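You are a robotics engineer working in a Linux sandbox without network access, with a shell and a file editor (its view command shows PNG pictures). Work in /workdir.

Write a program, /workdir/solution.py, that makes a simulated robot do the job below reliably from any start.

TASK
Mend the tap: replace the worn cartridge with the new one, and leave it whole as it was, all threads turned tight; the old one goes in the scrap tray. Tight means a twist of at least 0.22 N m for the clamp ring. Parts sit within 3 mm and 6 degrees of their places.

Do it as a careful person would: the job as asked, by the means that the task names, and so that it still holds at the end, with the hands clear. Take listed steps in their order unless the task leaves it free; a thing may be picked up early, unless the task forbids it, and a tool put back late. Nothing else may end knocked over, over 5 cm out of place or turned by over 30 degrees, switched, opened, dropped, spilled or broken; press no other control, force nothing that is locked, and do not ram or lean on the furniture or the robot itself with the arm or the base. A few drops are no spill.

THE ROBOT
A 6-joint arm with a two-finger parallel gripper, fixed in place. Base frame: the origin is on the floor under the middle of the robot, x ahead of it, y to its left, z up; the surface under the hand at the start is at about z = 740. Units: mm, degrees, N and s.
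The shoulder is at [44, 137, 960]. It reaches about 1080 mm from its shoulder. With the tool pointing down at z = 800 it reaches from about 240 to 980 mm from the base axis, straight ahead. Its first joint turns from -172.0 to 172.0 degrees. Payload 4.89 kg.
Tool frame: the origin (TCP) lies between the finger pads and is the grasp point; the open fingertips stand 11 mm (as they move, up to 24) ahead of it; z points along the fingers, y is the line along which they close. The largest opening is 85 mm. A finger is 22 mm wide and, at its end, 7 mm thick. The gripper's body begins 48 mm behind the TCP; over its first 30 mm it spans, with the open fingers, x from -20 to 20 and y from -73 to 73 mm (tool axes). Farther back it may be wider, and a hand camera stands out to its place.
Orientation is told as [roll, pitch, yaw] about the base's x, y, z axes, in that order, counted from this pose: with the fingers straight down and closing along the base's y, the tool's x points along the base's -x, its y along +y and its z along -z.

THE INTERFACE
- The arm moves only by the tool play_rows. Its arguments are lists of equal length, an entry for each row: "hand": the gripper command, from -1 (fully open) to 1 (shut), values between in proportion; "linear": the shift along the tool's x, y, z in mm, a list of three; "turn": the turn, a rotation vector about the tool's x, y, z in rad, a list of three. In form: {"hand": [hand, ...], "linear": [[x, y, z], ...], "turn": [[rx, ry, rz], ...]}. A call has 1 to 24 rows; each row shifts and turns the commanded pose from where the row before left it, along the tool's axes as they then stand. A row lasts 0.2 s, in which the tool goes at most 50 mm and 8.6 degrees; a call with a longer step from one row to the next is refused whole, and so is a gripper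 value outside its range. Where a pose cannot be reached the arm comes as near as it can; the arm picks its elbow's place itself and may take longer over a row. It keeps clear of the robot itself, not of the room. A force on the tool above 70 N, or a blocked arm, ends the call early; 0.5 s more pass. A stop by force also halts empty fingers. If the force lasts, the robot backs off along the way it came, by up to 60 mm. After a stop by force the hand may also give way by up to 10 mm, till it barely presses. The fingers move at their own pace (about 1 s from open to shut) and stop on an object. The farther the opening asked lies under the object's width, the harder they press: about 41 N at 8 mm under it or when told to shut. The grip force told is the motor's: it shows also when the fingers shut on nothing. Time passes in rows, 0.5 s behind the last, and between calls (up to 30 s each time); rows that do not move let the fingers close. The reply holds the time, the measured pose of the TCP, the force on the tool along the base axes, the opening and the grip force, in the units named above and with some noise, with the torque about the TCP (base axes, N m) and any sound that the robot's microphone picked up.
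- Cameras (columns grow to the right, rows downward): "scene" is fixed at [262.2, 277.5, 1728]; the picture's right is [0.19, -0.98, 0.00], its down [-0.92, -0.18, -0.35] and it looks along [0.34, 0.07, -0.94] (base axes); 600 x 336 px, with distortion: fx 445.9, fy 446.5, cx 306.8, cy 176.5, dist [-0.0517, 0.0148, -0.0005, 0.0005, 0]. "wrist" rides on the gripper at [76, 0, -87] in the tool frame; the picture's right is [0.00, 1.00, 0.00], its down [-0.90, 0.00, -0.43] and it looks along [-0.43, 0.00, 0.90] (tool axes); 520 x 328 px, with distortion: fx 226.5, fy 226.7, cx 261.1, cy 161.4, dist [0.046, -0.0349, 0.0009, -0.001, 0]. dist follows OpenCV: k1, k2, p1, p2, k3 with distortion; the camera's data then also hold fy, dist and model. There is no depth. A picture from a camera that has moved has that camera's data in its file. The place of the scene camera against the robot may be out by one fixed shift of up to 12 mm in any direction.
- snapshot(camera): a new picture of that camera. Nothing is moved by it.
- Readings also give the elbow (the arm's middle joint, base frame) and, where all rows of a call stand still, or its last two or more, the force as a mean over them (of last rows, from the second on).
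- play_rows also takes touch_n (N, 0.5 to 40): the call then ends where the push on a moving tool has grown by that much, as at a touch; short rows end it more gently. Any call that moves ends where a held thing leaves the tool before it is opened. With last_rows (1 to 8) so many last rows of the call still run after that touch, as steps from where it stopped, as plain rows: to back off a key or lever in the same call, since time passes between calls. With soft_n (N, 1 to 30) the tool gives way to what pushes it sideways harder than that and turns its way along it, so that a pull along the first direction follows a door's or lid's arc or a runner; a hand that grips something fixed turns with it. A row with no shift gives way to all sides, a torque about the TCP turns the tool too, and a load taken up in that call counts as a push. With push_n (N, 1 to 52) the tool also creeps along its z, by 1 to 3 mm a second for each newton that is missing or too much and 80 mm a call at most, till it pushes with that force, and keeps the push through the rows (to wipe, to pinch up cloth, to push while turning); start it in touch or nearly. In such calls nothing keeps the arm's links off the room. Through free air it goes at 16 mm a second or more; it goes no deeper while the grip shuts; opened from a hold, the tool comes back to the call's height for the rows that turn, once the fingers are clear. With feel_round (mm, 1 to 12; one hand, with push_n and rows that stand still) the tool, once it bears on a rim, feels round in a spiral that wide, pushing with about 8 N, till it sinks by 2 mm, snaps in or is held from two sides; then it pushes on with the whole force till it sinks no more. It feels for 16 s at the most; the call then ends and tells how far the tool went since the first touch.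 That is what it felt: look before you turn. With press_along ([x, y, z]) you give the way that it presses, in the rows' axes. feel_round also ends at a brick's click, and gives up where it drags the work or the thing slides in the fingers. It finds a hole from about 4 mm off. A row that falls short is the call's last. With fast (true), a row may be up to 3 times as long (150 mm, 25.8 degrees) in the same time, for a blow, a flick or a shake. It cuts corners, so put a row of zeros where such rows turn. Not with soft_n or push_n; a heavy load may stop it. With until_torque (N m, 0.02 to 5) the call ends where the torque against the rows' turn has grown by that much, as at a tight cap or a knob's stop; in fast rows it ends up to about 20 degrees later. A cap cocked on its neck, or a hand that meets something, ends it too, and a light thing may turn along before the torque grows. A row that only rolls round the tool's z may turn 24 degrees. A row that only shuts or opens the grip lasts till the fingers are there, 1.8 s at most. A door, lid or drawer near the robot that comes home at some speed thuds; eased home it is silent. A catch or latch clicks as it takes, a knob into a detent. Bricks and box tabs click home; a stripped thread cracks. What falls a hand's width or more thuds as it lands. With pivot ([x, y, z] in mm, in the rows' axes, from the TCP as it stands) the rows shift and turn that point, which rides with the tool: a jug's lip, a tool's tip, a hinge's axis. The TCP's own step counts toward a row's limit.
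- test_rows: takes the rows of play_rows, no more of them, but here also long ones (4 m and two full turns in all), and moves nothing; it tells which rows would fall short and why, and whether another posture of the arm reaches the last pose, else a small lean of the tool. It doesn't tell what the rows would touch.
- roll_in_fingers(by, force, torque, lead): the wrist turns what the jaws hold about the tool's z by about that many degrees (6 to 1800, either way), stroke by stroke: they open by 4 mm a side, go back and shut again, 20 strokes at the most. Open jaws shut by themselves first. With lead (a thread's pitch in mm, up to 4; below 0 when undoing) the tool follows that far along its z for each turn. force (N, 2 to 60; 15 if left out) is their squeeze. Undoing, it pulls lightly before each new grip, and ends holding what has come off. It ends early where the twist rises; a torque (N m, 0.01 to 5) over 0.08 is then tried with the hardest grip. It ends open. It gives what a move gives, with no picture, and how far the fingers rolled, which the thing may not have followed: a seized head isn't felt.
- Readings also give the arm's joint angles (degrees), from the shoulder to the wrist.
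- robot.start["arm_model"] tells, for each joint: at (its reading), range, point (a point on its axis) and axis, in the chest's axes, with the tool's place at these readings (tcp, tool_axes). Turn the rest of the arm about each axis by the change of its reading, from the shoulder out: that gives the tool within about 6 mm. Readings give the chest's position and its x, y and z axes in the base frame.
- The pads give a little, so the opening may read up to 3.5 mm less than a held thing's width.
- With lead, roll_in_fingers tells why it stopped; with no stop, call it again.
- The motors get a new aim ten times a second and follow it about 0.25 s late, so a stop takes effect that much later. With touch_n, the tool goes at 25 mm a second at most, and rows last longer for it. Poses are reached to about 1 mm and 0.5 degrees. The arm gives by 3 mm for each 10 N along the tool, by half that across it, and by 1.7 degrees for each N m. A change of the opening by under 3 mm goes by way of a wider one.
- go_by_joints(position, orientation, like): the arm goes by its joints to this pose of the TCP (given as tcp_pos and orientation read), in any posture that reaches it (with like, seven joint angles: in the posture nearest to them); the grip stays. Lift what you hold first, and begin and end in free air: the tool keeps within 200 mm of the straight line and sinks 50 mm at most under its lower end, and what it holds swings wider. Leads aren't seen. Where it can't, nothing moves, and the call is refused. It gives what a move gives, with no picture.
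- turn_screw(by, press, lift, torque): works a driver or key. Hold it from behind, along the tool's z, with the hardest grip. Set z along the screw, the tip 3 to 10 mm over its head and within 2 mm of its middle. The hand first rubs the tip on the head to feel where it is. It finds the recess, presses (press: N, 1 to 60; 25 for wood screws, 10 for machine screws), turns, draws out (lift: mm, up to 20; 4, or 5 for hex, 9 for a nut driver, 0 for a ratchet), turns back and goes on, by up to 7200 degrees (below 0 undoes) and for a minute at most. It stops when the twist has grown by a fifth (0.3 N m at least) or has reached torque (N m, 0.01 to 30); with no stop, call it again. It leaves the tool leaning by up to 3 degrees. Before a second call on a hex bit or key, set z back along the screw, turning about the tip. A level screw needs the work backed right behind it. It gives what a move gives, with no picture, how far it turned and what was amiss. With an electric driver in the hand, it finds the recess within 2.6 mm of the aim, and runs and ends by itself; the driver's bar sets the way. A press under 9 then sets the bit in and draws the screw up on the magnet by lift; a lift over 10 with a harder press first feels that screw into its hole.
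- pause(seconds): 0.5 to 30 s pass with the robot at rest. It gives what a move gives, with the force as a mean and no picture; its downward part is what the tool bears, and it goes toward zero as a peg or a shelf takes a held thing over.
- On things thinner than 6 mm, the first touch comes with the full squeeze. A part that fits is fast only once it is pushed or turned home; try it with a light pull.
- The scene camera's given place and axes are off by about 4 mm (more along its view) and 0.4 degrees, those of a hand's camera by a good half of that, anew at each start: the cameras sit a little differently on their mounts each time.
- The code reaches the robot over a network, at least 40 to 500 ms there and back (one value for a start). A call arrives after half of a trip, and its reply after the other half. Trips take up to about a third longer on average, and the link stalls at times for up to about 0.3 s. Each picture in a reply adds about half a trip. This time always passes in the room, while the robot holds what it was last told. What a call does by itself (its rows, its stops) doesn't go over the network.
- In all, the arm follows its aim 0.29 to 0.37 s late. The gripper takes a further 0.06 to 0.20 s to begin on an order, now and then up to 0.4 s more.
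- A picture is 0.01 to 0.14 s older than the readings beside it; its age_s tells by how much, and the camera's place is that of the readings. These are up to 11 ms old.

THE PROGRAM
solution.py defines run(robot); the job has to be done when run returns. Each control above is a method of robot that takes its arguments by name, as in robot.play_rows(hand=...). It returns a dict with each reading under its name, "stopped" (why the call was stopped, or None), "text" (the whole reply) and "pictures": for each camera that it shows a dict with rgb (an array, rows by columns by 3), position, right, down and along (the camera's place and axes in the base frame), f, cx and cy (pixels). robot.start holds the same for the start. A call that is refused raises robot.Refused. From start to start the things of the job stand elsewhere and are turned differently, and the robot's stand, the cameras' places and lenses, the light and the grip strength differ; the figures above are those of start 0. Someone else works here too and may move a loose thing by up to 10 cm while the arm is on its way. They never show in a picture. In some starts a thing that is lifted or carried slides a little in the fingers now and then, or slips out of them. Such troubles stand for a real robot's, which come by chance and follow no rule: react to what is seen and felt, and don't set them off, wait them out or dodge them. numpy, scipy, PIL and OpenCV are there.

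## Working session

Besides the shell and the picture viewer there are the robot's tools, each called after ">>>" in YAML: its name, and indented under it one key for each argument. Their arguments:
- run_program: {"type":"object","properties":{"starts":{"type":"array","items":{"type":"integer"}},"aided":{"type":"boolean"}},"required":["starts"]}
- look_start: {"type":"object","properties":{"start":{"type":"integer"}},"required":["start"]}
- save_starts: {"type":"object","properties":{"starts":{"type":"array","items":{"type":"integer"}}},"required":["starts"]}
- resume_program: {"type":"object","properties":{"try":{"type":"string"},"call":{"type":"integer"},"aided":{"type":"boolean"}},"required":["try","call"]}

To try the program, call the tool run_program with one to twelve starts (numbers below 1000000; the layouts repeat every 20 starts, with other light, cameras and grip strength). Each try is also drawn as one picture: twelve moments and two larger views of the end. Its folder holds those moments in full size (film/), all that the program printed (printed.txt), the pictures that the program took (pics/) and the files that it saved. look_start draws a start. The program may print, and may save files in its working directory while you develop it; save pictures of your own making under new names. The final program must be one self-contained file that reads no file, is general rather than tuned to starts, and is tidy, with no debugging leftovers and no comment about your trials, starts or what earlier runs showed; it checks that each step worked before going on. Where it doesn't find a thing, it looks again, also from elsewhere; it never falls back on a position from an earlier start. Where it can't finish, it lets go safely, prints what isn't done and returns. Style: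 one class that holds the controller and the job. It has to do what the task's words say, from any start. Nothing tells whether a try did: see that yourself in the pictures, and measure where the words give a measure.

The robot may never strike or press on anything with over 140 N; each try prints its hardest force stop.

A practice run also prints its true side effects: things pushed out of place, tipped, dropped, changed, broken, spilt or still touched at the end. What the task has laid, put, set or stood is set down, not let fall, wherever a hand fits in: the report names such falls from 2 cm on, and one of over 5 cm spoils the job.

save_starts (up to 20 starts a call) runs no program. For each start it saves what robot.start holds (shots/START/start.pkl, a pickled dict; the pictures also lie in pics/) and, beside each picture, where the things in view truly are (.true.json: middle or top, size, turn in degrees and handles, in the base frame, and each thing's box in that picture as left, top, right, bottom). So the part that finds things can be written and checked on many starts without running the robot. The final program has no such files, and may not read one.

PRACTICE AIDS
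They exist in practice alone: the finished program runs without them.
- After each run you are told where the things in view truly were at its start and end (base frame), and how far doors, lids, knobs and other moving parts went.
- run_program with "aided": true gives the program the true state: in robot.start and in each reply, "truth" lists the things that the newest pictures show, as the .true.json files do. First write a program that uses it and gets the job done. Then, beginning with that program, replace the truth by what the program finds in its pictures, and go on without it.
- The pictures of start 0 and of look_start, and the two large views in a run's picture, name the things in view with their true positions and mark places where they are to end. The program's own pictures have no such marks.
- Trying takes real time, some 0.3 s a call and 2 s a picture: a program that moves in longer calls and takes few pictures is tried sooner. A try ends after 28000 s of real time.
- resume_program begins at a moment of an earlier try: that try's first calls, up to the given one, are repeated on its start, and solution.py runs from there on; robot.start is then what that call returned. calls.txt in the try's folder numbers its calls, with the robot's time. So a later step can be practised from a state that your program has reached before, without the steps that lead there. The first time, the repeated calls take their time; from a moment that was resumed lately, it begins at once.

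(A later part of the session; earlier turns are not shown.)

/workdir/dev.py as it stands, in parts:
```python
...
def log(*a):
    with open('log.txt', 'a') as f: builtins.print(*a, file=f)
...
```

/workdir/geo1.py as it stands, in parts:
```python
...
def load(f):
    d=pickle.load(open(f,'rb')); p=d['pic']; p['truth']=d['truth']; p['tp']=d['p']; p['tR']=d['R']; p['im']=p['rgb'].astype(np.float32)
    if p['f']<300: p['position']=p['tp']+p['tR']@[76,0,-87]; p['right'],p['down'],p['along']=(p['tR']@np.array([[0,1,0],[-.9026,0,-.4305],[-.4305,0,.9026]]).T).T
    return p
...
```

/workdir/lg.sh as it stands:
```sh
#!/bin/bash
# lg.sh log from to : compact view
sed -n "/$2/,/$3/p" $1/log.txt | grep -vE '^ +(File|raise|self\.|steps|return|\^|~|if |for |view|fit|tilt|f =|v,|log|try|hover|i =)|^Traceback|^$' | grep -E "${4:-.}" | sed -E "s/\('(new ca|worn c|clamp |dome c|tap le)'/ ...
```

>>> run_program:
  starts: [4,5,6,7,8,9,10,11]
  aided: true

```text
start 4: the program ran to its end; ended at 1216 s after 582 calls; force stops 0; side effects: none; picture: runs/018_start4/film.png
truly, at the start (base frame, mm): new cartridge middle [587.0, 329.0, 773.0], turned -85.0 degrees; dome cover middle [580.0, 500.0, 837.0], turned -90.0 degrees; tap lever middle [546.0, 500.0, 874.0], turned -90.0 degrees; mixer scrap top [595.0, 190.0, 744.0], turned -90.0 degrees
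truly, at the end (base frame, mm): dome cover middle [580.0, 500.0, 837.0], turned 56.0 degrees; tap lever middle [547.0, 501.0, 874.0], turned -91.0 degrees; worn cartridge middle [597.0, 190.0, 777.0], turned -90.0 degrees; mixer scrap top [595.0, 190.0, 744.0], turned -90.0 degrees; tap leaflet middle [803.0, 535.0, 873.0], turned -70.0 degrees
Trying to take off the lever: the lever slipped out of the fingers.
Trying to take off the dome cover: the dome cover slipped out of the fingers.
Trying to take off the clamp ring: the clamp ring slipped out of the fingers.
Trying to fit the new cartridge: the new cartridge slipped out of the fingers.
Trying to fit the new cartridge: the fingers met something on their way to the new cartridge.
Trying to fit the new cartridge: the new cartridge is not where it was seen.
Trying to fit the dome cover: the dome cover is not where it was seen.
The tap is mended.

start 5: the program ran to its end; ended at 480 s after 307 calls; force stops 0; side effects: none; picture: runs/018_start5/film.png
truly, at the start (base frame, mm): new cartridge middle [115.0, 575.0, 773.0], turned 94.0 degrees; dome cover middle [198.0, 693.0, 837.0], turned -45.0 degrees; tap lever middle [174.0, 669.0, 874.0], turned -45.0 degrees; mixer scrap top [371.0, 716.0, 744.0], turned 150.0 degrees
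truly, at the end (base frame, mm): new cartridge middle [198.0, 693.0, 841.0], turned 89.0 degrees; clamp ring middle [220.0, 639.0, 772.0], turned 22.0 degrees; dome cover middle [376.0, 563.0, 768.0], turned 58.0 degrees; tap lever middle [389.0, 604.0, 756.0], turned 174.0 degrees; worn cartridge middle [376.0, 722.0, 777.0], turned -45.0 degrees; mixer scrap top [377.0, 721.0, 744.0], turned 151.0 degrees; scrap tray middle [377.0, 721.0, 755.0], turned 151.0 degrees; tap leaflet middle [483.0, 860.0, 873.0], turned -45.0 degrees
Trying to take off the lever: the lever slipped out of the fingers.
Trying to take off the dome cover: the dome cover slipped out of the fingers.
Trying to take off the clamp ring: the clamp ring slipped out of the fingers.
Trying to fit the clamp ring: the fingers met something on their way to the clamp ring.
Trying to fit the clamp ring: the fingers met something on their way to the clamp ring.
Trying to fit the clamp ring: the fingers met something on their way to the clamp ring.
Trying to fit the clamp ring: the fingers met something on their way to the clamp ring.
Trying to fit the clamp ring: the fingers met something on their way to the clamp ring.
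Trying to fit the clamp ring: the fingers met something on their way to the clamp ring.
Not done: fit the clamp ring; fit the dome cover; fit the lever.

start 6: the program ran to its end; ended at 589 s after 378 calls; force stops 0; side effects: none; picture: runs/018_start6/film.png
truly, at the start (base frame, mm): new cartridge middle [739.0, 463.0, 773.0], turned -178.0 degrees; dome cover middle [580.0, 450.0, 837.0], turned -90.0 degrees; tap lever middle [546.0, 450.0, 874.0], turned -90.0 degrees; mixer scrap top [730.0, 256.0, 744.0], turned 52.0 degrees
truly, at the end (base frame, mm): new cartridge middle [584.0, 622.0, 773.0], turned 52.0 degrees; clamp ring middle [378.0, 516.0, 752.0], turned 5.0 degrees; dome cover middle [541.0, 310.0, 756.0], turned -60.0 degrees; tap lever middle [410.0, 372.0, 753.0], turned -60.0 degrees; worn cartridge middle [730.0, 257.0, 777.0], turned -90.0 degrees; mixer scrap top [730.0, 256.0, 744.0], turned 52.0 degrees; tap leaflet middle [929.0, 450.0, 873.0], turned -90.0 degrees
Trying to take off the clamp ring: the clamp ring slipped out of the fingers.
Trying to fit the new cartridge: the new cartridge slipped out of the fingers.
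Trying to fit the new cartridge: the new cartridge slipped out of the fingers.
Trying to fit the new cartridge: the new cartridge slipped out of the fingers.
Trying to fit the new cartridge: the new cartridge slipped out of the fingers.
Trying to fit the new cartridge: the arm was stopped (a pose is out of reach).
Trying to fit the new cartridge: the arm was stopped (a pose is out of reach).
Not done: fit the new cartridge; fit the clamp ring; fit the dome cover; fit the lever.

start 7: the program ran to its end; ended at 730 s after 537 calls; force stops 0; side effects: mixer ring on the floor; picture: runs/018_start7/film.png
truly, at the start (base frame, mm): new cartridge middle [745.0, 253.0, 773.0], turned -177.0 degrees; dome cover middle [680.0, 400.0, 837.0], turned -90.0 degrees; tap lever middle [646.0, 400.0, 874.0], turned -90.0 degrees; mixer scrap top [695.0, 90.0, 744.0], turned -90.0 degrees
truly, at the end (base frame, mm): new cartridge middle [680.0, 400.0, 841.0], turned 176.0 degrees; tap lever middle [556.0, 365.0, 753.0], turned -72.0 degrees; worn cartridge middle [699.0, 90.0, 777.0], turned -90.0 degrees; mixer scrap top [695.0, 90.0, 744.0], turned -90.0 degrees; tap leaflet middle [952.0, 429.0, 873.0], turned -85.0 degrees; scrap tray middle [695.0, 90.0, 755.0], turned -90.0 degrees
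Trying to take off the lever: the lever slipped out of the fingers.
Trying to take off the dome cover: the dome cover slipped out of the fingers.
Trying to take off the clamp ring: the clamp ring slipped out of the fingers.
Trying to take off the clamp ring: the clamp ring was not found.
Trying to fit the new cartridge: the new cartridge is not where it was seen.
Trying to fit the clamp ring: the clamp ring was not found.
Trying to fit the clamp ring: no way within reach was found.
Trying to fit the clamp ring: the clamp ring was not found.
Trying to fit the clamp ring: the clamp ring was not found.
Trying to fit the clamp ring: the clamp ring was not found.
Trying to fit the clamp ring: the clamp ring was not found.
Not done: fit the clamp ring; fit the dome cover; fit the lever.

start 8: the program ran to its end; ended at 369 s after 217 calls; force stops 0; side effects: mixer cover on the floor; picture: runs/018_start8/film.png
truly, at the start (base frame, mm): new cartridge middle [556.0, 270.0, 773.0], turned -38.0 degrees; dome cover middle [580.0, 450.0, 837.0], turned -90.0 degrees; tap lever middle [546.0, 450.0, 874.0], turned -90.0 degrees; mixer scrap top [706.0, 312.0, 744.0], turned 177.0 degrees
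truly, at the end (base frame, mm): new cartridge middle [556.0, 270.0, 773.0], turned -38.0 degrees; clamp ring middle [580.0, 450.0, 836.0], turned -90.0 degrees; tap lever middle [543.0, 427.0, 805.0], turned 59.0 degrees; worn cartridge middle [580.0, 450.0, 841.0], turned -90.0 degrees; mixer scrap top [706.0, 312.0, 744.0], turned 177.0 degrees; scrap tray middle [706.0, 312.0, 755.0], turned 177.0 degrees; tap leaflet middle [882.0, 521.0, 873.0], turned -88.0 degrees
Trying to take off the lever: the lever slipped out of the fingers.
Trying to take off the dome cover: the dome cover slipped out of the fingers.
Trying to take off the clamp ring: the clamp ring is not between the fingers.
Trying to take off the clamp ring: the clamp ring is not between the fingers.
Trying to take off the clamp ring: the clamp ring is not between the fingers.
Trying to take off the clamp ring: the clamp ring is not between the fingers.
Trying to take off the clamp ring: the clamp ring is not between the fingers.
Trying to take off the clamp ring: the clamp ring is not between the fingers.
Not done: take off the clamp ring; put the worn cartridge in the scrap tray; fit the new cartridge; fit the clamp ring; fit the dome cover; fit the lever.

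start 9: the program ran to its end; ended at 515 s after 294 calls; force stops 0; side effects: none; picture: runs/018_start9/film.png
truly, at the start (base frame, mm): new cartridge middle [541.0, 387.0, 773.0], turned 81.0 degrees; dome cover middle [630.0, 450.0, 837.0], turned -90.0 degrees; tap lever middle [596.0, 450.0, 874.0], turned -90.0 degrees; mixer scrap top [645.0, 140.0, 744.0], turned -90.0 degrees
truly, at the end (base frame, mm): new cartridge middle [522.0, 412.0, 758.0], turned 74.0 degrees; clamp ring middle [469.0, 470.0, 752.0], turned -175.0 degrees; dome cover middle [611.0, 329.0, 756.0], turned 104.0 degrees; tap lever middle [463.0, 388.0, 753.0], turned 71.0 degrees; worn cartridge middle [646.0, 139.0, 777.0], turned -90.0 degrees; mixer scrap top [645.0, 138.0, 744.0], turned -89.0 degrees; tap leaflet middle [873.0, 525.0, 873.0], turned -78.0 degrees; scrap tray middle [645.0, 138.0, 755.0], turned -89.0 degrees
Trying to take off the lever: the lever slipped out of the fingers.
Trying to take off the lever: the lever is not between the fingers.
Trying to take off the dome cover: the dome cover slipped out of the fingers.
Trying to fit the new cartridge: the new cartridge slipped out of the fingers.
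Trying to fit the new cartridge: the fingers met something on their way to the new cartridge.
Trying to fit the new cartridge: the fingers met something on their way to the new cartridge.
Trying to fit the new cartridge: the fingers met something on their way to the new cartridge.
Trying to fit the new cartridge: the fingers met something on their way to the new cartridge.
Trying to fit the new cartridge: the fingers met something on their way to the new cartridge.
Not done: fit the new cartridge; fit the clamp ring; fit the dome cover; fit the lever.

start 10: the program ran to its end; ended at 448 s after 394 calls; force stops 0; side effects: none; picture: runs/018_start10/film.png
truly, at the start (base frame, mm): new cartridge middle [474.0, 513.0, 773.0], turned 63.0 degrees; dome cover middle [680.0, 550.0, 837.0], turned -90.0 degrees; tap lever middle [646.0, 550.0, 874.0], turned -90.0 degrees; mixer scrap top [748.0, 387.0, 744.0], turned 7.0 degrees
truly, at the end (base frame, mm): new cartridge middle [474.0, 513.0, 773.0], turned 63.0 degrees; clamp ring middle [1021.0, 1046.0, 765.0], turned 177.0 degrees; dome cover middle [422.0, 559.0, 756.0], turned -24.0 degrees; tap lever middle [568.0, 411.0, 753.0], turned -90.0 degrees; worn cartridge middle [680.0, 550.0, 841.0], turned -90.0 degrees; mixer scrap top [748.0, 387.0, 744.0], turned 7.0 degrees
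Trying to take off the dome cover: the dome cover slipped out of the fingers.
Trying to take off the clamp ring: the clamp ring slipped out of the fingers.
Trying to take off the clamp ring: the clamp ring was not found.
Trying to take off the clamp ring: the clamp ring was not found.
Trying to take off the clamp ring: the clamp ring was not found.
Trying to take off the clamp ring: the clamp ring was not found.
Trying to take off the clamp ring: the clamp ring was not found.
Not done: take off the clamp ring; put the worn cartridge in the scrap tray; fit the new cartridge; fit the clamp ring; fit the dome cover; fit the lever.

start 11: the program ran to its end; ended at 837 s after 502 calls; force stops 0; side effects: mixer lever on the floor; picture: runs/018_start11/film.png
truly, at the start (base frame, mm): new cartridge middle [653.0, 264.0, 773.0], turned 110.0 degrees; dome cover middle [580.0, 350.0, 837.0], turned -90.0 degrees; tap lever middle [546.0, 350.0, 874.0], turned -90.0 degrees; mixer scrap top [595.0, 40.0, 744.0], turned -90.0 degrees
truly, at the end (base frame, mm): new cartridge middle [580.0, 350.0, 841.0], turned 110.0 degrees; dome cover middle [580.0, 350.0, 837.0], turned -36.0 degrees; worn cartridge middle [596.0, 40.0, 777.0], turned -90.0 degrees; mixer scrap top [595.0, 40.0, 744.0], turned -90.0 degrees; tap leaflet middle [895.0, 280.0, 873.0], turned -107.0 degrees
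Trying to take off the lever: the lever slipped out of the fingers.
Trying to take off the dome cover: the dome cover slipped out of the fingers.
Trying to take off the clamp ring: the clamp ring slipped out of the fingers.
Trying to fit the dome cover: the dome cover is not between the fingers.
Trying to fit the dome cover: the dome cover is not where it was seen.
Trying to fit the lever: the arm was stopped (a pose is out of reach).
Trying to fit the lever: the arm was stopped (a pose is out of reach).
Trying to fit the lever: the fingers met something on their way to the lever.
Trying to fit the lever: the lever is not where it was seen.
Trying to fit the lever: the arm was stopped (a pose is out of reach).
Trying to fit the lever: the arm was stopped (a pose is out of reach).
Not done: fit the lever.
```

```bash
cd /workdir; F="^ {0,4}[a-zA-Z>-]|stopped|reach"; ./lg.sh runs/018_start6 "Done: put the worn" "end t" "$F" 190 | grep -v "RuntimeError\|locate new" | head -48; echo; ./lg.sh runs/018_start4 "Done: put the worn" "Done: fit the new" "$F" 170 | grep -v "RuntimeError\|locate new" | head -50
```

```text
>>>> Done: put the worn cartridge in the scrap tray.
   inspect new lying 0.67 [147.6  10.3  17.3] yaw 13.6 tilt 90
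   -> upright 0.71 [159.4  11.6   0. ] yaw 2.4 tilt 0
  located new upright 0.71 [159.4  11.6   0. ] yaw 2.4 tilt 0
    choose 0 of 12 room 40
>>>> Trying to fit the new cartridge: the new cartridge slipped out of the fingers.
   on_tap new fitted 0.28 [-9.3  5.6 71.3] yaw -0.1 tilt 10
   inspect new lying 0.71 [70.4 33.3 17.3] yaw 22.4 tilt 90
   -> lying 0.74 [72.8 32.  17.3] yaw 28.4 tilt 90
  located new lying 0.74 [72.8 32.  17.3] yaw 28.4 tilt 90
    choose 2 of 5 room 2
      #201 8  t 322.1 [ 95.1  42.9 189.6] [0.1, -0.1, 26.1] F [0.3, 0.4, 1.0] Tz 0.01 w 30.5 0.0 ['heard: thud', 'stopped in row 8: the held thing left the tool']
>>>> Trying to fit the new cartridge: the new cartridge slipped out of the fingers.
   on_tap new fitted 0.00 [ 0.   0.  57.2] yaw -0.0 tilt 0
   inspect new lying 0.71 [72.3 36.1 17.3] yaw 25.8 tilt 90
   -> lying 0.76 [71.6 34.5 17.3] yaw 29.0 tilt 90
  located new lying 0.76 [71.6 34.5 17.3] yaw 29.0 tilt 90
    choose 2 of 5 room 3
    choose 0 of 150 room 26
      #242 19 {'touch_n': 4} t 381.9 [ 40.3 140.3  27.5] [0.1, -0.1, 0.1] F [0.4, 0.1, 0.6] Tz 0.01 w 34.8 15.4 ['stopped in row 14: TOUCH']
   inspect new other 0.00 [ 15.3 140.4  17.4] yaw 44.8 tilt 90
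   -> lying 0.74 [ 15.2 139.3  17.3] yaw -2.4 tilt 90
  located new lying 0.74 [ 15.2 139.3  17.3] yaw -2.4 tilt 90
    choose 1 of 5 room 25
    choose 0 of 150 room 26
      #266 19 {'touch_n': 4} t 424.2 [ 40.8 140.5  26.9] [-0.1, -0.2, 0.3] F [0.5, 1.1, 0.2] Tz -0.02 w 34.2 15.4 ['stopped in row 14: TOUCH']
   inspect new other 0.00 [ 65.8 140.5  17. ] yaw -26.6 tilt 90
   -> lying 0.73 [ 66.4 140.4  17.3] yaw -179.9 tilt 90
  located new lying 0.73 [ 66.4 140.4  17.3] yaw -179.9 tilt 90
    choose 0 of 5 room 21
      #284 8  t 455.7 [ 34.4 139.9 189.5] [-0.3, -30.0, 1.2] F [0.3, -0.4, -0.3] Tz 0.01 w 30.9 0.0 ['heard: thud', 'stopped in row 8: the held thing left the tool']
>>>> Trying to fit the new cartridge: the new cartridge slipped out of the fingers.
   on_tap new fitted 0.00 [ 0.   0.  57.5] yaw -0.0 tilt 0
   inspect new lying 0.67 [ 61.8 142.9  17.3] yaw -176.7 tilt 90
   -> lying 0.72 [ 65.4 140.6  17.3] yaw -177.9 tilt 90
  located new lying 0.72 [ 65.4 140.6  17.3] yaw -177.9 tilt 90
    choose 0 of 5 room 21
    choose 0 of 86 room 40
      #322 15  t 510.2 [ 19.9 156.2 192.3] [-0.1, -30.2, 50.5] F [-0.2, -0.5, 0.3] Tz -0.01 w 31.0 0.0 ['heard: thud', 'stopped in row 8: the held thing left the tool']
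>>>> Trying to fit the new cartridge: the new cartridge slipped out of the fingers.
t_on
   on_tap new fitted 0.31 [-9.8  5.3 75. ] yaw -0.2 tilt 9
   inspect new lying 0.71 [ 22.8 150.7  17.3] yaw 14.3 tilt 90
   -> lying 0.72 [ 58.1 159.5  17.3] yaw -153.3 tilt 90
  located new lying 0.72 [ 58.1 159.5  17.3] yaw -153.3 tilt 90
    choose 0 of 5 room 24
    choose 0 of 85 room 40
      #362 19 {'touch_n': 4} t 573.6 [  0.5 179.6  31.2] [0.1, 60.0, 122.7] F [-0.5, 0.2, 0.4] Tz -0.04 w 34.6 15.6 ['stopped in row 13: TOUCH']

>>>> Done: put the worn cartridge in the scrap tray.
   confirm new upright 0.69 [   7.4 -172.6    0. ] yaw 0.1 tilt 0
  located new upright 0.69 [   7.4 -172.6    0. ] yaw 0.1 tilt 0
    choose 0 of 12 room 16
>>>> Trying to fit the new cartridge: the new cartridge slipped out of the fingers.
   on_tap new fitted 0.30 [-17.9   8.6  65.3] yaw 1.7 tilt 19
      test: short would fall short: row 1 (row 1: joint 3 at its end (1 is at the shoulder); short by 38.0 mm and 0.0 degrees; no clear posture reaches the la
   inspect new lying 0.65 [ 22.5 -92.3  17.3] yaw -63.9 tilt 90
   -> lying 0.71 [ 21.5 -88.3  17.3] yaw -64.6 tilt 90
  located new lying 0.71 [ 21.5 -88.3  17.3] yaw -64.6 tilt 90
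    choose 3 of 5 room 1
      #237 9 {'touch_n': 7} t 482.6 [  34.9 -102.4   39.8] [0.0, 30.0, 130.7] F [-0.4, -0.6, 1.6] Tz 0.01 w 51.0 0.9 ['stopped in row 9: TOUCH']
>>>> Trying to fit the new cartridge: the fingers met something on their way to the new cartridge.
   inspect new lying 0.71 [ 21.5 -88.3  17.3] yaw -64.6 tilt 90
   -> lying 0.70 [ 21.3 -88.4  17.3] yaw -64.7 tilt 90
  located new lying 0.70 [ 21.3 -88.4  17.3] yaw -64.7 tilt 90
    choose 3 of 5 room 1
    choose 4 of 150 room 25
      #260 19 {'touch_n': 4} t 533.9 [ 100.2 -120.9   26.9] [0.1, 29.7, -60.1] F [0.0, 1.1, 1.1] Tz -0.04 w 34.9 23.3 ['stopped in row 13: TOUCH']
   inspect new other 0.00 [ 110.2 -138.3   18.4] yaw -43.9 tilt 90
   -> lying 0.69 [ 109.6 -140.1   17.3] yaw 117.2 tilt 90
  located new lying 0.69 [ 109.6 -140.1   17.3] yaw 117.2 tilt 90
    choose 1 of 5 room 24
    choose 0 of 150 room 31
      #283 19 {'touch_n': 4} t 584.2 [ 100.6 -120.    27.6] [0.1, 0.0, -0.2] F [0.2, -0.4, 0.7] Tz 0.0 w 34.0 16.8 ['stopped in row 14: TOUCH']
   inspect new other 0.00 [ 125.6 -120.    17.6] yaw 89.9 tilt 90
   -> lying 0.71 [ 126.7 -121.2   17.3] yaw 179.1 tilt 90
  located new lying 0.71 [ 126.7 -121.2   17.3] yaw 179.1 tilt 90
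    choose 0 of 5 room 14
>>>> Trying to fit the new cartridge: the new cartridge is not where it was seen.
   inspect new lying 0.71 [ 126.7 -121.2   17.3] yaw 179.1 tilt 90
   -> None
      test: short would fall short: row 1 (row 1: joint 3 at its end (1 is at the shoulder); short by 38.0 mm and 0.0 degrees; no clear posture reaches the la
   inspect new lying 0.64 [  29.2 -165.    17.3] yaw -83.0 tilt 90
   -> lying 0.72 [  28.9 -164.1   17.3] yaw -82.1 tilt 90
  located new lying 0.72 [  28.9 -164.1   17.3] yaw -82.1 tilt 90
    choose 1 of 5 room 25
    choose 0 of 150 room 29
      #339 19 {'touch_n': 4} t 686.6 [ 100.5 -180.2   27.3] [-0.1, 0.1, -0.1] F [0.0, 0.2, 0.5] Tz -0.06 w 33.7 16.5 ['stopped in row 14: TOUCH']
   inspect new other 0.00 [ 125.4 -180.2   17.3] yaw -135.0 tilt 90
   -> lying 0.70 [ 126.9 -180.6   17.3] yaw -179.7 tilt 90
  located new lying 0.70 [ 126.9 -180.6   17.3] yaw -179.7 tilt 90
    choose 0 of 5 room 13
    choose 4 of 96 room 40
      #362 19 {'touch_n': 4} t 735.4 [ 160.4 -259.3   32.1] [-0.3, 59.9, -57.4] F [1.0, -0.9, 0.6] Tz 0.02 w 34.5 20.9 ['stopped in row 13: TOUCH']
   confirm new upright 0.71 [ 153.7 -252.     0. ] yaw 122.9 tilt 0
  located new upright 0.71 [ 153.7 -252.     0. ] yaw 122.9 tilt 0
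    choose 0 of 12 room 40
      #380 14 {'touch_n': 5} t 769.9 [  0.1  -0.  140.3] [-0.1, -0.1, -0.1] F [-0.6, 1.3, -0.6] Tz 0.01 w 24.1 23.2 ['stopped in row 12: TOUCH']
   on_tap new fitted 0.69 [ 0.  0. 68.] yaw 0.0 tilt 0
```

```bash
cd /workdir; cat > pv.py <<'E'
import sys,pickle,cv2,numpy as np
# pv.py cols run:n,n,n ...
L=[]
for a in sys.argv[2:]:
    r,ns=a.split(':')
    for n in ns.split(','):
        d=pickle.load(open(f'runs/{r}/x_{int(n):03d}.pkl','rb')); im=d['pic']['rgb'][:328,:520,::-1]; g=np.log(.45)/np.log(np.median(im)/255); im=(255*(im/255)**min(g,1)).astype(np.uint8)[:,50:470].copy()
        cv2.putText(im,f'{r[4:]} {n}',(3,14),0,.5,(0,255,255),1); L.append(im)
c=int(sys.argv[1])
while len(L)%c: L.append(L[0]*0)
cv2.imwrite('v/a.png',np.vstack([np.hstack(L[i:i+c]) for i in range(0,len(L),c)]))
E
for s in 5 8 9 11; do echo $s $(grep -B8 "^>>>> Trying" runs/018_start$s/log.txt | grep -o "picture [0-9]*" | cut -d' ' -f2 | tr '\n' ' '); done
```

```text
5 13 24 33 48 50 52 54 56 58
8 13 30
9 13 23 36 45 48 51 54 57
11 13 24 33 58 63 64 82 85
```

```bash
cd /workdir; python pv.py 4 018_start5:47,48 018_start8:14,30 018_start9:14,44,45 018_start11:58,63,82,85 018_start7:40; tail -60 runs/018_start6/log.txt | grep -E "^      #|test" | tail -14 | cut -c1-330;  grep -h -B1 "out of reach" runs/018_start11/log.txt | grep "#" | cut -c1-420 | head -4
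```

```text
      #364 1  t 575.9 [  0.5 179.5  31.2] [0.1, 60.0, 122.6] F [0.1, 0.2, -0.2] Tz -0.02 w 50.6 0.1 
      #365 5  t 577.1 [-11.2 194.5  42.4] [-0.2, 59.7, 122.6] F [-0.1, 0.4, -0.9] Tz 0.03 w 50.6 0.0 ['out of reach, approached as far as the arm can: row 2 (row 2: joint 3 at its end (1 is at the shoulder); short by 9.0 mm and 0.0 degrees)']
      #366 1  t 578.1 [-11.1 194.1  42.6] [-0.2, 59.8, 122.6] F [0.2, -0.2, 0.3] Tz 0.01 w 50.6 0.1 
      #367 1  t 579.4 [-11.1 194.1  42.6] [-0.2, 59.8, 122.6] F [0.2, 0.9, 0.4] Tz -0.02 w 66.8 0.0 
      #368 6  t 580.4 [-13.7 196.6  45. ] [-0.4, 59.7, 122.6] F [1.3, -0.1, 0.3] Tz -0.02 w 66.8 0.0 ['out of reach, approached as far as the arm can: row 1 (row 1: joint 3 at its end (1 is at the shoulder); short by 8.0 mm and 0.0 degrees)']
      #369 7  t 581.7 [-15.  194.8 128.3] [-0.9, 59.5, 122.5] F [0.0, -0.1, -0.7] Tz 0.01 w 66.8 0.1 ['out of reach, approached as far as the arm can: row 3 (row 3: joint 3 at its end (1 is at the shoulder); short by 25.0 mm and 0.0 degrees)']
      test: short would fall short: row 1 (row 1: joint 3 at its end (1 is at the shoulder); short by 97.0 mm and 65.0 degrees; another posture of the arm rea
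      test: short would fall short: row 1 (row 1: joint 3 at its end (1 is at the shoulder); short by 101.0 mm and 62.0 degrees; another posture of the arm re
      #373 5  t 583.3 [-15.9 192.4 167.7] [-1.4, 59.3, 122.5] F [-0.7, -0.9, 0.2] Tz 0.05 w 66.8 0.0 ['out of reach, approached as far as the arm can: row 2 (row 2: joint 3 at its end (1 is at the shoulder); short by 9.0 mm and 0.0 degrees)']
      #374 1  t 584.3 [-15.8 191.4 167.4] [-1.3, 59.4, 122.4] F [-1.4, 0.4, -0.5] Tz -0.02 w 66.8 0.1 
      #375 1  t 585.6 [-15.8 191.4 167.5] [-1.3, 59.4, 122.4] F [0.2, -0.2, -0.5] Tz -0.03 w 82.6 0.0 
      #376 5  t 586.6 [-19.4 195.2 170.8] [-1.4, 59.3, 122.9] F [0.4, 0.0, 0.2] Tz 0.02 w 82.6 0.1 ['out of reach, approached as far as the arm can: row 1 (row 1: joint 3 at its end (1 is at the shoulder); short by 9.0 mm and 0.0 degrees)']
      #377 3  t 588.1 [-20.5 193.8 189.8] [-2.6, 59.1, 121.9] F [0.0, 0.4, 0.0] Tz 0.01 w 82.6 0.0 
      #378 7  t 589.0 [-20.5 193.8 189.8] [-2.7, 59.1, 121.8] F [-0.8, -0.8, -0.1] Tz 0.0 w 82.6 0.1 ['out of reach, approached as far as the arm can: row 1 (row 1: joint 3 at its end (1 is at the shoulder); short by 37.0 mm and 0.0 degrees)']
      #422 5  t 703.4 [256.8  10.6 313.6] [-0.3, -0.2, 110.2] F [0.0, -0.1, -0.8] Tz 0.02 w 42.6 0.1 ['out of reach, approached as far as the arm can: row 2 (row 2: joint 3 at its end (1 is at the shoulder); short by 12.0 mm and 0.0 degrees)']
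      #424 1  t 705.6 [256.    9.8 313.1] [-0.2, -0.2, 110.2] F [0.3, -0.5, 0.8] Tz -0.05 w 59.0 0.1 
      #425 5  t 706.5 [254.4  10.3 319.5] [-0.3, -0.2, 110.2] F [0.6, 0.9, -0.3] Tz -0.01 w 59.0 0.1 ['out of reach, approached as far as the arm can: row 1 (row 1: joint 3 at its end (1 is at the shoulder); short by 8.0 mm and 0.0 degrees)']
      #436 5  t 721.9 [251.2   2.6 334.9] [-0.5, 0.0, 110.0] F [0.4, 0.1, -0.1] Tz 0.0 w 42.6 0.1 ['out of reach, approached as far as the arm can: row 4 (row 4: joint 3 at its end (1 is at the shoulder); short by 5.0 mm and 0.0 degrees)']
```

View /workdir/v/a.png

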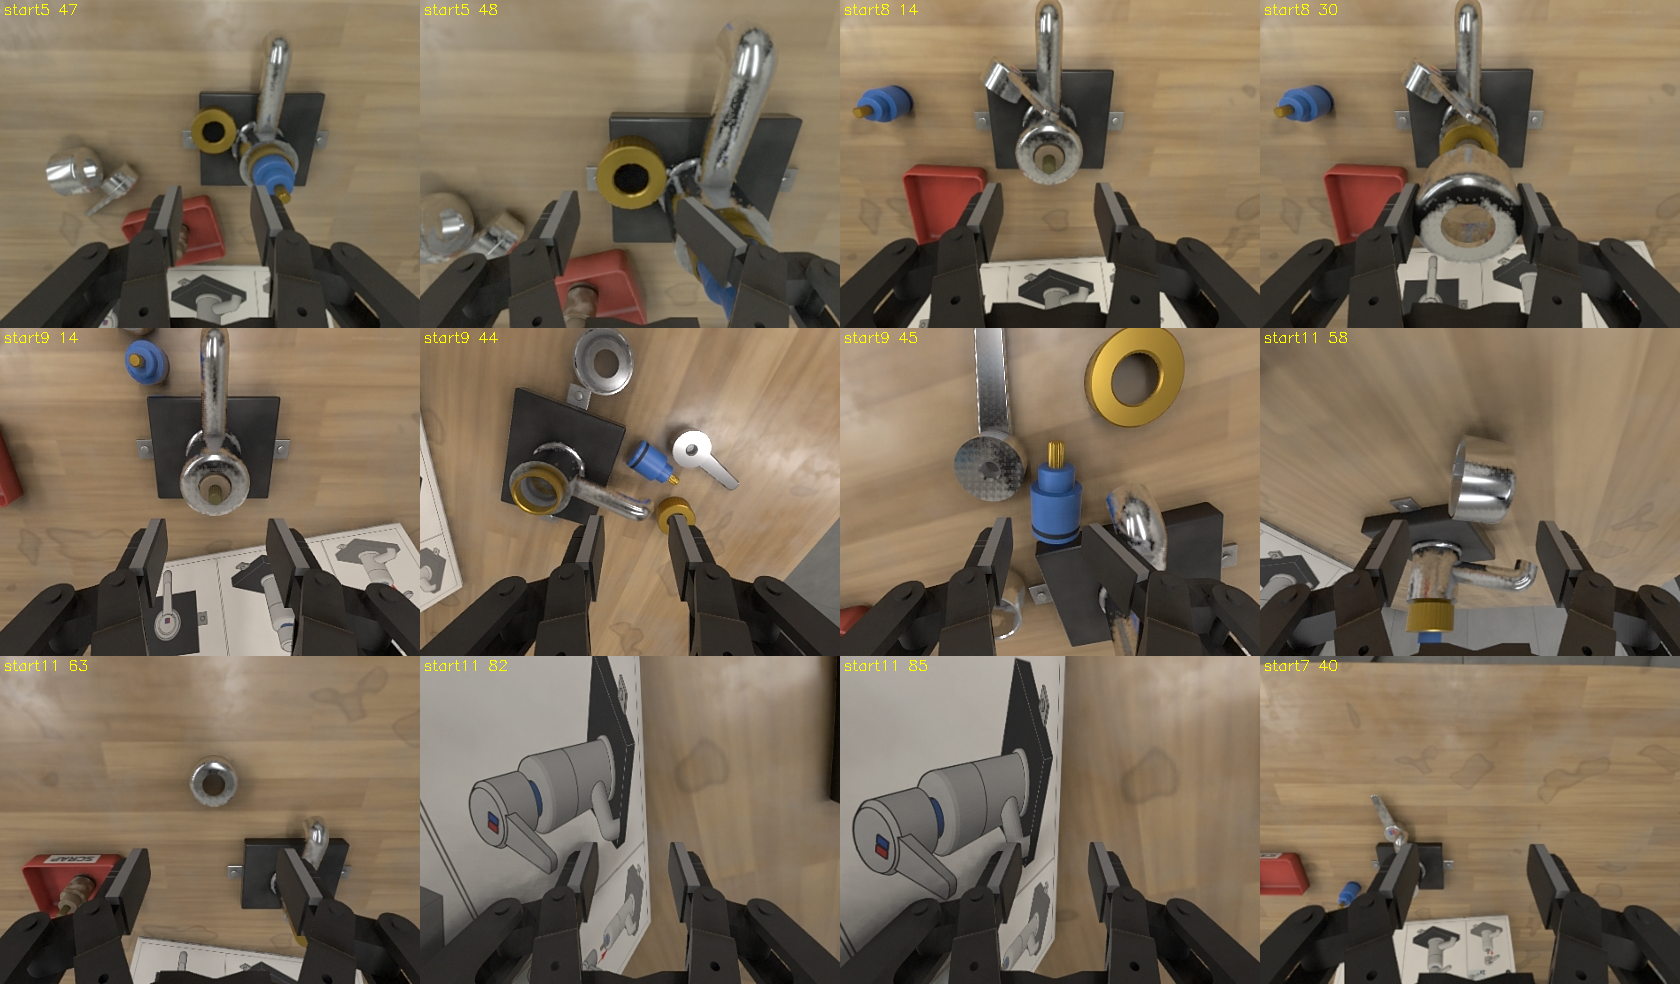

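```bash
cd /workdir; ls; wc -l src/*; cat mk.sh; cat src/a_head*; cat src/b_motion*
```

```text
base.py
cal.pkl
crop.py
dev.py
e1.py
e10.py
e11.py
e12.py
e13.py
e2.py
e3.py
e4.py
e5.py
e6.py
e7.py
e8.py
e9.py
ed.py
geo1.py
geo2.py
lg.sh
mk.sh
mont.py
montage.py
ov.py
p1.py
pics
pv.py
runs
shots
solution.py
src
start0
t.py
v
vt.py
   97 src/a_head.py
  152 src/b_motion.py
  287 src/c_vision.py
  317 src/d_scene.py
  298 src/e_job.py
 1151 total
#!/bin/bash
# mk.sh final | dev [plan file]
cd /workdir; cat src/a_head.py src/b_motion.py src/c_vision.py src/d_scene.py src/e_job.py > solution.py
if [ "$1" = dev ]; then cat dev.py $2 >> solution.py; fi
python -c "import ast;ast.parse(open('solution.py').read())"; wc -l solution.py
"""Mend a mixer tap: swap its worn cartridge for the new one and build it up again.

Units are mm, degrees and N. A pose is a 4 x 4 matrix in the base frame. A thing's own frame has
its origin in the middle of its foot and z up its axis; spout and lever handle point along -x.
"""
from contextlib import suppress
from functools import partial
from types import SimpleNamespace as Record

import cv2
import numpy as np
from scipy import ndimage, optimize, spatial
from scipy.spatial.transform import Rotation

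# Shapes. tube: bore radius, radius, foot, top, colour. slab: x from, x to, the half widths there,
# foot, top, colour. sure: the likeness from which it counts as seen. A part also has the height of
# its foot over the table when it sits in the tap (seat), the height on it where it is gripped
# (grip) and its width there.
MARK = [(-6, 3.1, 'red'), (-6, -3.1, 'blue')]
THINGS = {
    'tap': Record(title='tap', colour='dark', mark=147.2, sure=.6,
                  tubes=[(0, 28, 18, 113, None), (0, 21, 121, 147, None)],
                  slabs=[(-60, 60, 70, 70, 0, 17.3, 'dark'), (-100, -20, 11, 11, 55, 85, None),
                         (-87, -18, 7.5, 9.5, 137, 145, 'grey')]),
    'tray': Record(title='scrap tray', colour='red', mark=None, sure=.48, tubes=[],
                   slabs=[(-65, 65, 50, 50, 0, 30, 'red')]),
    'lever': Record(title='lever', colour='grey', mark=26.2, sure=.58, seat=121, grip=23, width=42,
                    tubes=[(6, 21, 0, 13, 'grey'), (0, 20.5, 13, 25.5, 'grey')],
                    slabs=[(-87, -18, 7.5, 9.5, 16, 24, 'grey')]),
    'dome': Record(title='dome cover', colour='grey', mark=None, sure=.58, seat=80, grip=27, width=56,
                   tubes=[(25.5, 28, 0, 29, 'grey'), (13, 26.5, 29, 32.5, 'grey')], slabs=[]),
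    'ring': Record(title='clamp ring', colour='brass', mark=None, sure=.6, seat=84, grip=24, width=49,
                   tubes=[(20.5, 24.3, 0, 21, 'brass'), (12.5, 24.3, 21, 24, 'brass')], slabs=[]),
    'new': Record(title='new cartridge', colour='blue', mark=None, sure=.6, seat=68, grip=62, width=24,
                  tubes=[(0, 17.3, 1.5, 36, 'blue'), (0, 12, 36, 49.5, 'blue'),
                         (0, 4.5, 49.5, 66, 'brass')], slabs=[]),
    'worn': Record(title='worn cartridge', colour='odd', mark=None, sure=.48, seat=68, grip=62, width=24,
                   tubes=[(0, 17.3, 1.5, 36, 'odd'), (0, 12, 36, 49.5, 'odd'),
                          (0, 4.5, 49.5, 66, 'odd')], slabs=[]),
}
PLATE = (60, 70, 17.3)              # half sides and height of the tap's base plate
FLIP = np.diag([-1., 1., -1., 1.])  # the tool's axes when it points straight down
GIVE = np.array([.15, .15, .3])     # the arm's give along the tool's axes, mm per N
CELL, MAP = 4, 520                  # cell size and half side of the maps of the table
CLEAR, HIGH = 190, 340              # TCP heights over the table: clear of the tap, and of all things
PITCH, THREAD = 1.5, 1080           # the clamp ring's thread: mm a turn, and degrees in all
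STROKE = 300                        # degrees that the wrist turns the ring with one grip
TIGHT, SNUG = .3, .7                # N m: the twist the ring must bear, and the most put on it
SWINGS = np.array([0, 30, -30, 60, -60, 90, -90, 120, -120, 150, -150, 180])
TRIES = 6                           # for each step of the job


def pose(place=(0, 0, 0), yaw=0., pitch=0., roll=0.):
    matrix = np.eye(4)
    matrix[:3, :3] = Rotation.from_euler('xyz', [roll, pitch, yaw], degrees=True).as_matrix()
    matrix[:3, 3] = place
    return matrix


def apply(matrix, points):
    """Points through a pose, or through each of a stack of poses."""
    return np.asarray(points) @ np.swapaxes(matrix[..., :3, :3], -1, -2) + matrix[..., None, :3, 3]


def raised(matrix, height):
    return pose((0, 0, height)) @ matrix


def easy_yaw(place):
    """The hand's yaw at which, over this place, the last joint is in the middle of its range."""
    return np.degrees(np.arctan2(place[1], place[0])) - 10


def heading(matrix):
    return np.degrees(np.arctan2(matrix[1, 0], matrix[0, 0]))


def wrap(angle):
    return (angle + 180) % 360 - 180


def ramp(value, low, high):
    return np.clip((value - low) / (high - low), 0, 1)


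def lattice(*axes):
    return np.stack(np.meshgrid(*axes, indexing='ij'), -1).reshape(-1, len(axes))


def nudges(steps):
    """Small poses from rows of x, y, z and a rotation vector in degrees."""
    matrices = np.tile(np.eye(4), (len(steps), 1, 1))
    matrices[:, :3, 3] = steps[:, :3]
    matrices[:, :3, :3] = Rotation.from_rotvec(np.radians(steps[:, 3:])).as_matrix()
    return matrices


class TapMender:
    """The controller and the job. A step that goes wrong raises RuntimeError and is tried anew."""

    def __init__(self, robot):
        self.robot = robot
        self.last = robot.start     # the newest readings
        self.aim = self.felt_aim()  # the commanded pose: x, y, z, yaw, pitch, roll
        self.asked = 85.            # the commanded opening
        self.mount = np.linalg.inv(self.tool()) @ self.camera_pose(robot.start['pictures']['wrist'])
        self.shapes = {name: self.sample_shape(thing) for name, thing in THINGS.items()}
        self.table = 740.
        self.tap = None             # the pose of the tap's plate
        self.first_views = []       # the table as it was before anything was moved
        self.relief = None          # map of the heights of big things that stay where they are
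        self.bare = None            # map of the distances to whatever isn't bare table
        self.places = {}            # the loose things, as last seen or put down
        self.fitted = {'lever', 'dome', 'ring', 'worn'}  # the parts that sit in their places
        self.threaded = THREAD      # how many degrees the ring is screwed on
        self.held = None            # the name of the part in the fingers
        self.snapped = False        # whether a snap was heard since a part was last gripped
        self.in_hand = None         # its pose in the tool frame

    # ------------------------------------------------------------------ motion

    def tool(self):
        roll, pitch, yaw = self.last['orientation']
        return pose(self.last['tcp_pos'], yaw, pitch, roll) @ FLIP

    def aimed(self):
        return pose(self.aim[:3], *self.aim[3:]) @ FLIP

    def felt_aim(self):
        """The commanded pose that the readings imply. Its yaw follows the last joint past 180."""
        roll, pitch, yaw = self.last['orientation']
        joints, axes = self.last['joint angles'], self.tool()[:3, :3]
        yaw += 360 * round((joints[0] - joints[-1] - yaw) / 360)
        return np.r_[self.last['tcp_pos'] - axes @ (GIVE * (self.last['wrist_force'] @ axes)),
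                     yaw, pitch, roll]

    @staticmethod
    def as_aim(tool):
        """A tool pose as an aim, with the yaw that the last joint can take at that place."""
        roll, pitch, yaw = Rotation.from_matrix((tool @ FLIP)[:3, :3]).as_euler('xyz', degrees=True)
        easy = easy_yaw(tool[:3, 3])
        return np.r_[tool[:3, 3], easy + wrap(yaw - easy), pitch, roll]

    def rows(self, aims):
        """The rows that lead from the commanded pose through these aims."""
        poses = [pose(aim[:3], *aim[3:]) @ FLIP for aim in [self.aim, *aims]]
        steps = np.array([np.linalg.inv(a) @ b for a, b in zip(poses, poses[1:])])
        return {'hand': [1 - self.asked / 42.5] * len(steps), 'linear': steps[:, :3, 3].tolist(),
                'turn': Rotation.from_matrix(steps[:, :3, :3]).as_rotvec().tolist()}

    def reachable(self, *tools):
        aims = [self.aim]
        for tool in tools:
            goal = self.as_aim(tool)
            aims += list(np.linspace(aims[-1], goal, int(abs(goal - aims[-1])[3] // 120) + 2)[1:])
        try:
            return 'fall short' not in self.robot.test_rows(**self.rows(aims[1:]))['text']
        except self.robot.Refused:
            return False

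    def play(self, aims, **options):
        """Run through aims. Tells whether a touch or a twist that was asked for ended the way."""
        for first in range(0, len(aims), 24):
            part = aims[first:first + 24]
            self.last = self.robot.play_rows(**self.rows(part), **options)
            self.snapped |= 'heard: snap' in self.last['text']
            stop = self.last['stopped'] or ''
            if 'out of reach' in self.last['text']:
                stop = 'a pose is out of reach'
            # The arm's own error would add up over many calls, so the readings are blended in.
            self.aim = part[-1] + (self.felt_aim() - part[-1]) * (1 if stop or 'push_n' in options else .3)
            if self.held and (self.last['finger_force'] < 2 or self.last['opening'] < 5
                              or 'left the tool' in stop):
                lost, self.held = self.held, None
                self.places.pop(lost, None)
                raise RuntimeError(f'the {THINGS[lost].title} slipped out of the fingers')
            if stop and ('asked' in stop or 'push_n' in options):
                return True
            if stop:
                raise RuntimeError(f'the arm was stopped ({stop})')
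        return False

    def move(self, tool, step=None, **options):
        """Go straight to a tool pose, easing out at the end."""
        step = step or (30 if self.held else 45)
        way = self.as_aim(tool) - self.aim
        length = np.linalg.norm(way[:3])
        count = int(max(length / step, np.linalg.norm(way[3:]) / 8)) + 1
        shares = list(np.arange(1, count) / count)
        if length / count > 6:
            shares += [1 - rest / length for rest in (14, 4, 1) if rest < .7 * length / count]
        return self.play([self.aim + share * way for share in shares + [1]], **options)

    def rise(self, height):
        """Go straight up to this height over the table, if the TCP is lower."""
        lift = self.table + height - self.aim[2]
        if lift > 3:
            self.move(raised(self.aimed(), lift))

    def travel(self, tool):
        """Go to a tool pose over the top of whatever stands in between."""
        goal = self.as_aim(tool)
        for height in (CLEAR, HIGH):
            ends = [np.r_[aim[:2], max(aim[2], self.table + height), aim[3:]] for aim in (self.aim, goal)]
            way = [pose(aim[:3], *aim[3:]) @ FLIP for aim in np.linspace(*ends, 8)]
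            if self.relief is None or self.clearance(way[1:-1], self.asked, loose=False) > 8:
                break
        if np.linalg.norm((goal - self.aim)[:2]) > 12 or abs(goal - self.aim)[3:].max() > 12:
            self.rise(height)
            self.move(way[-1])
        if abs(goal - self.aim).max() > 1:
            self.move(tool)

    def view_from(self, place, height, yaw):
        """A picture with the TCP over a place, or as near to it as the arm gets."""
        place = np.r_[place[:2], self.table + height]
        for _ in range(12):
            tool = pose(place, easy_yaw(place) + np.clip(wrap(yaw - easy_yaw(place)), -155, 155)) @ FLIP
            distance = np.linalg.norm(place[:2])
            if self.relief is not None and self.clearance([tool], self.asked, loose=False) < 12:
                place[2] += 40
            elif not self.reachable(tool):
                place[:2] *= 1 + 35 * np.sign(600 - distance) / distance
            else:
                self.travel(tool)
                break
        return self.look()

    def fingers(self, opening):
        self.asked = float(np.clip(opening, 0, 85))
        self.play([self.aim])

    def let_go(self):
        """Take the load off the arm, open the fingers, and draw them back along themselves."""
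        self.held = None
        self.play([np.r_[self.last['tcp_pos'], self.aim[3:]]])
        self.fingers(self.last['opening'] + 16)
        self.move(self.aimed() @ pose((0, 0, -45)), step=15)

    def press(self, force, rows=5, **options):
        self.play([self.aim] * rows, push_n=force, **options)

    def twist(self, angle, step, lead=0., **options):
        """Turn about the upright tool axis, anticlockwise from above, following a thread's lead."""
        self.aim[4:] = 0
        way = np.array([0, 0, lead * angle / 360, angle, 0, 0])
        count = int(np.ceil(abs(angle) / step))
        return self.play([self.aim + way * (i + 1) / count for i in range(count)], **options)
```

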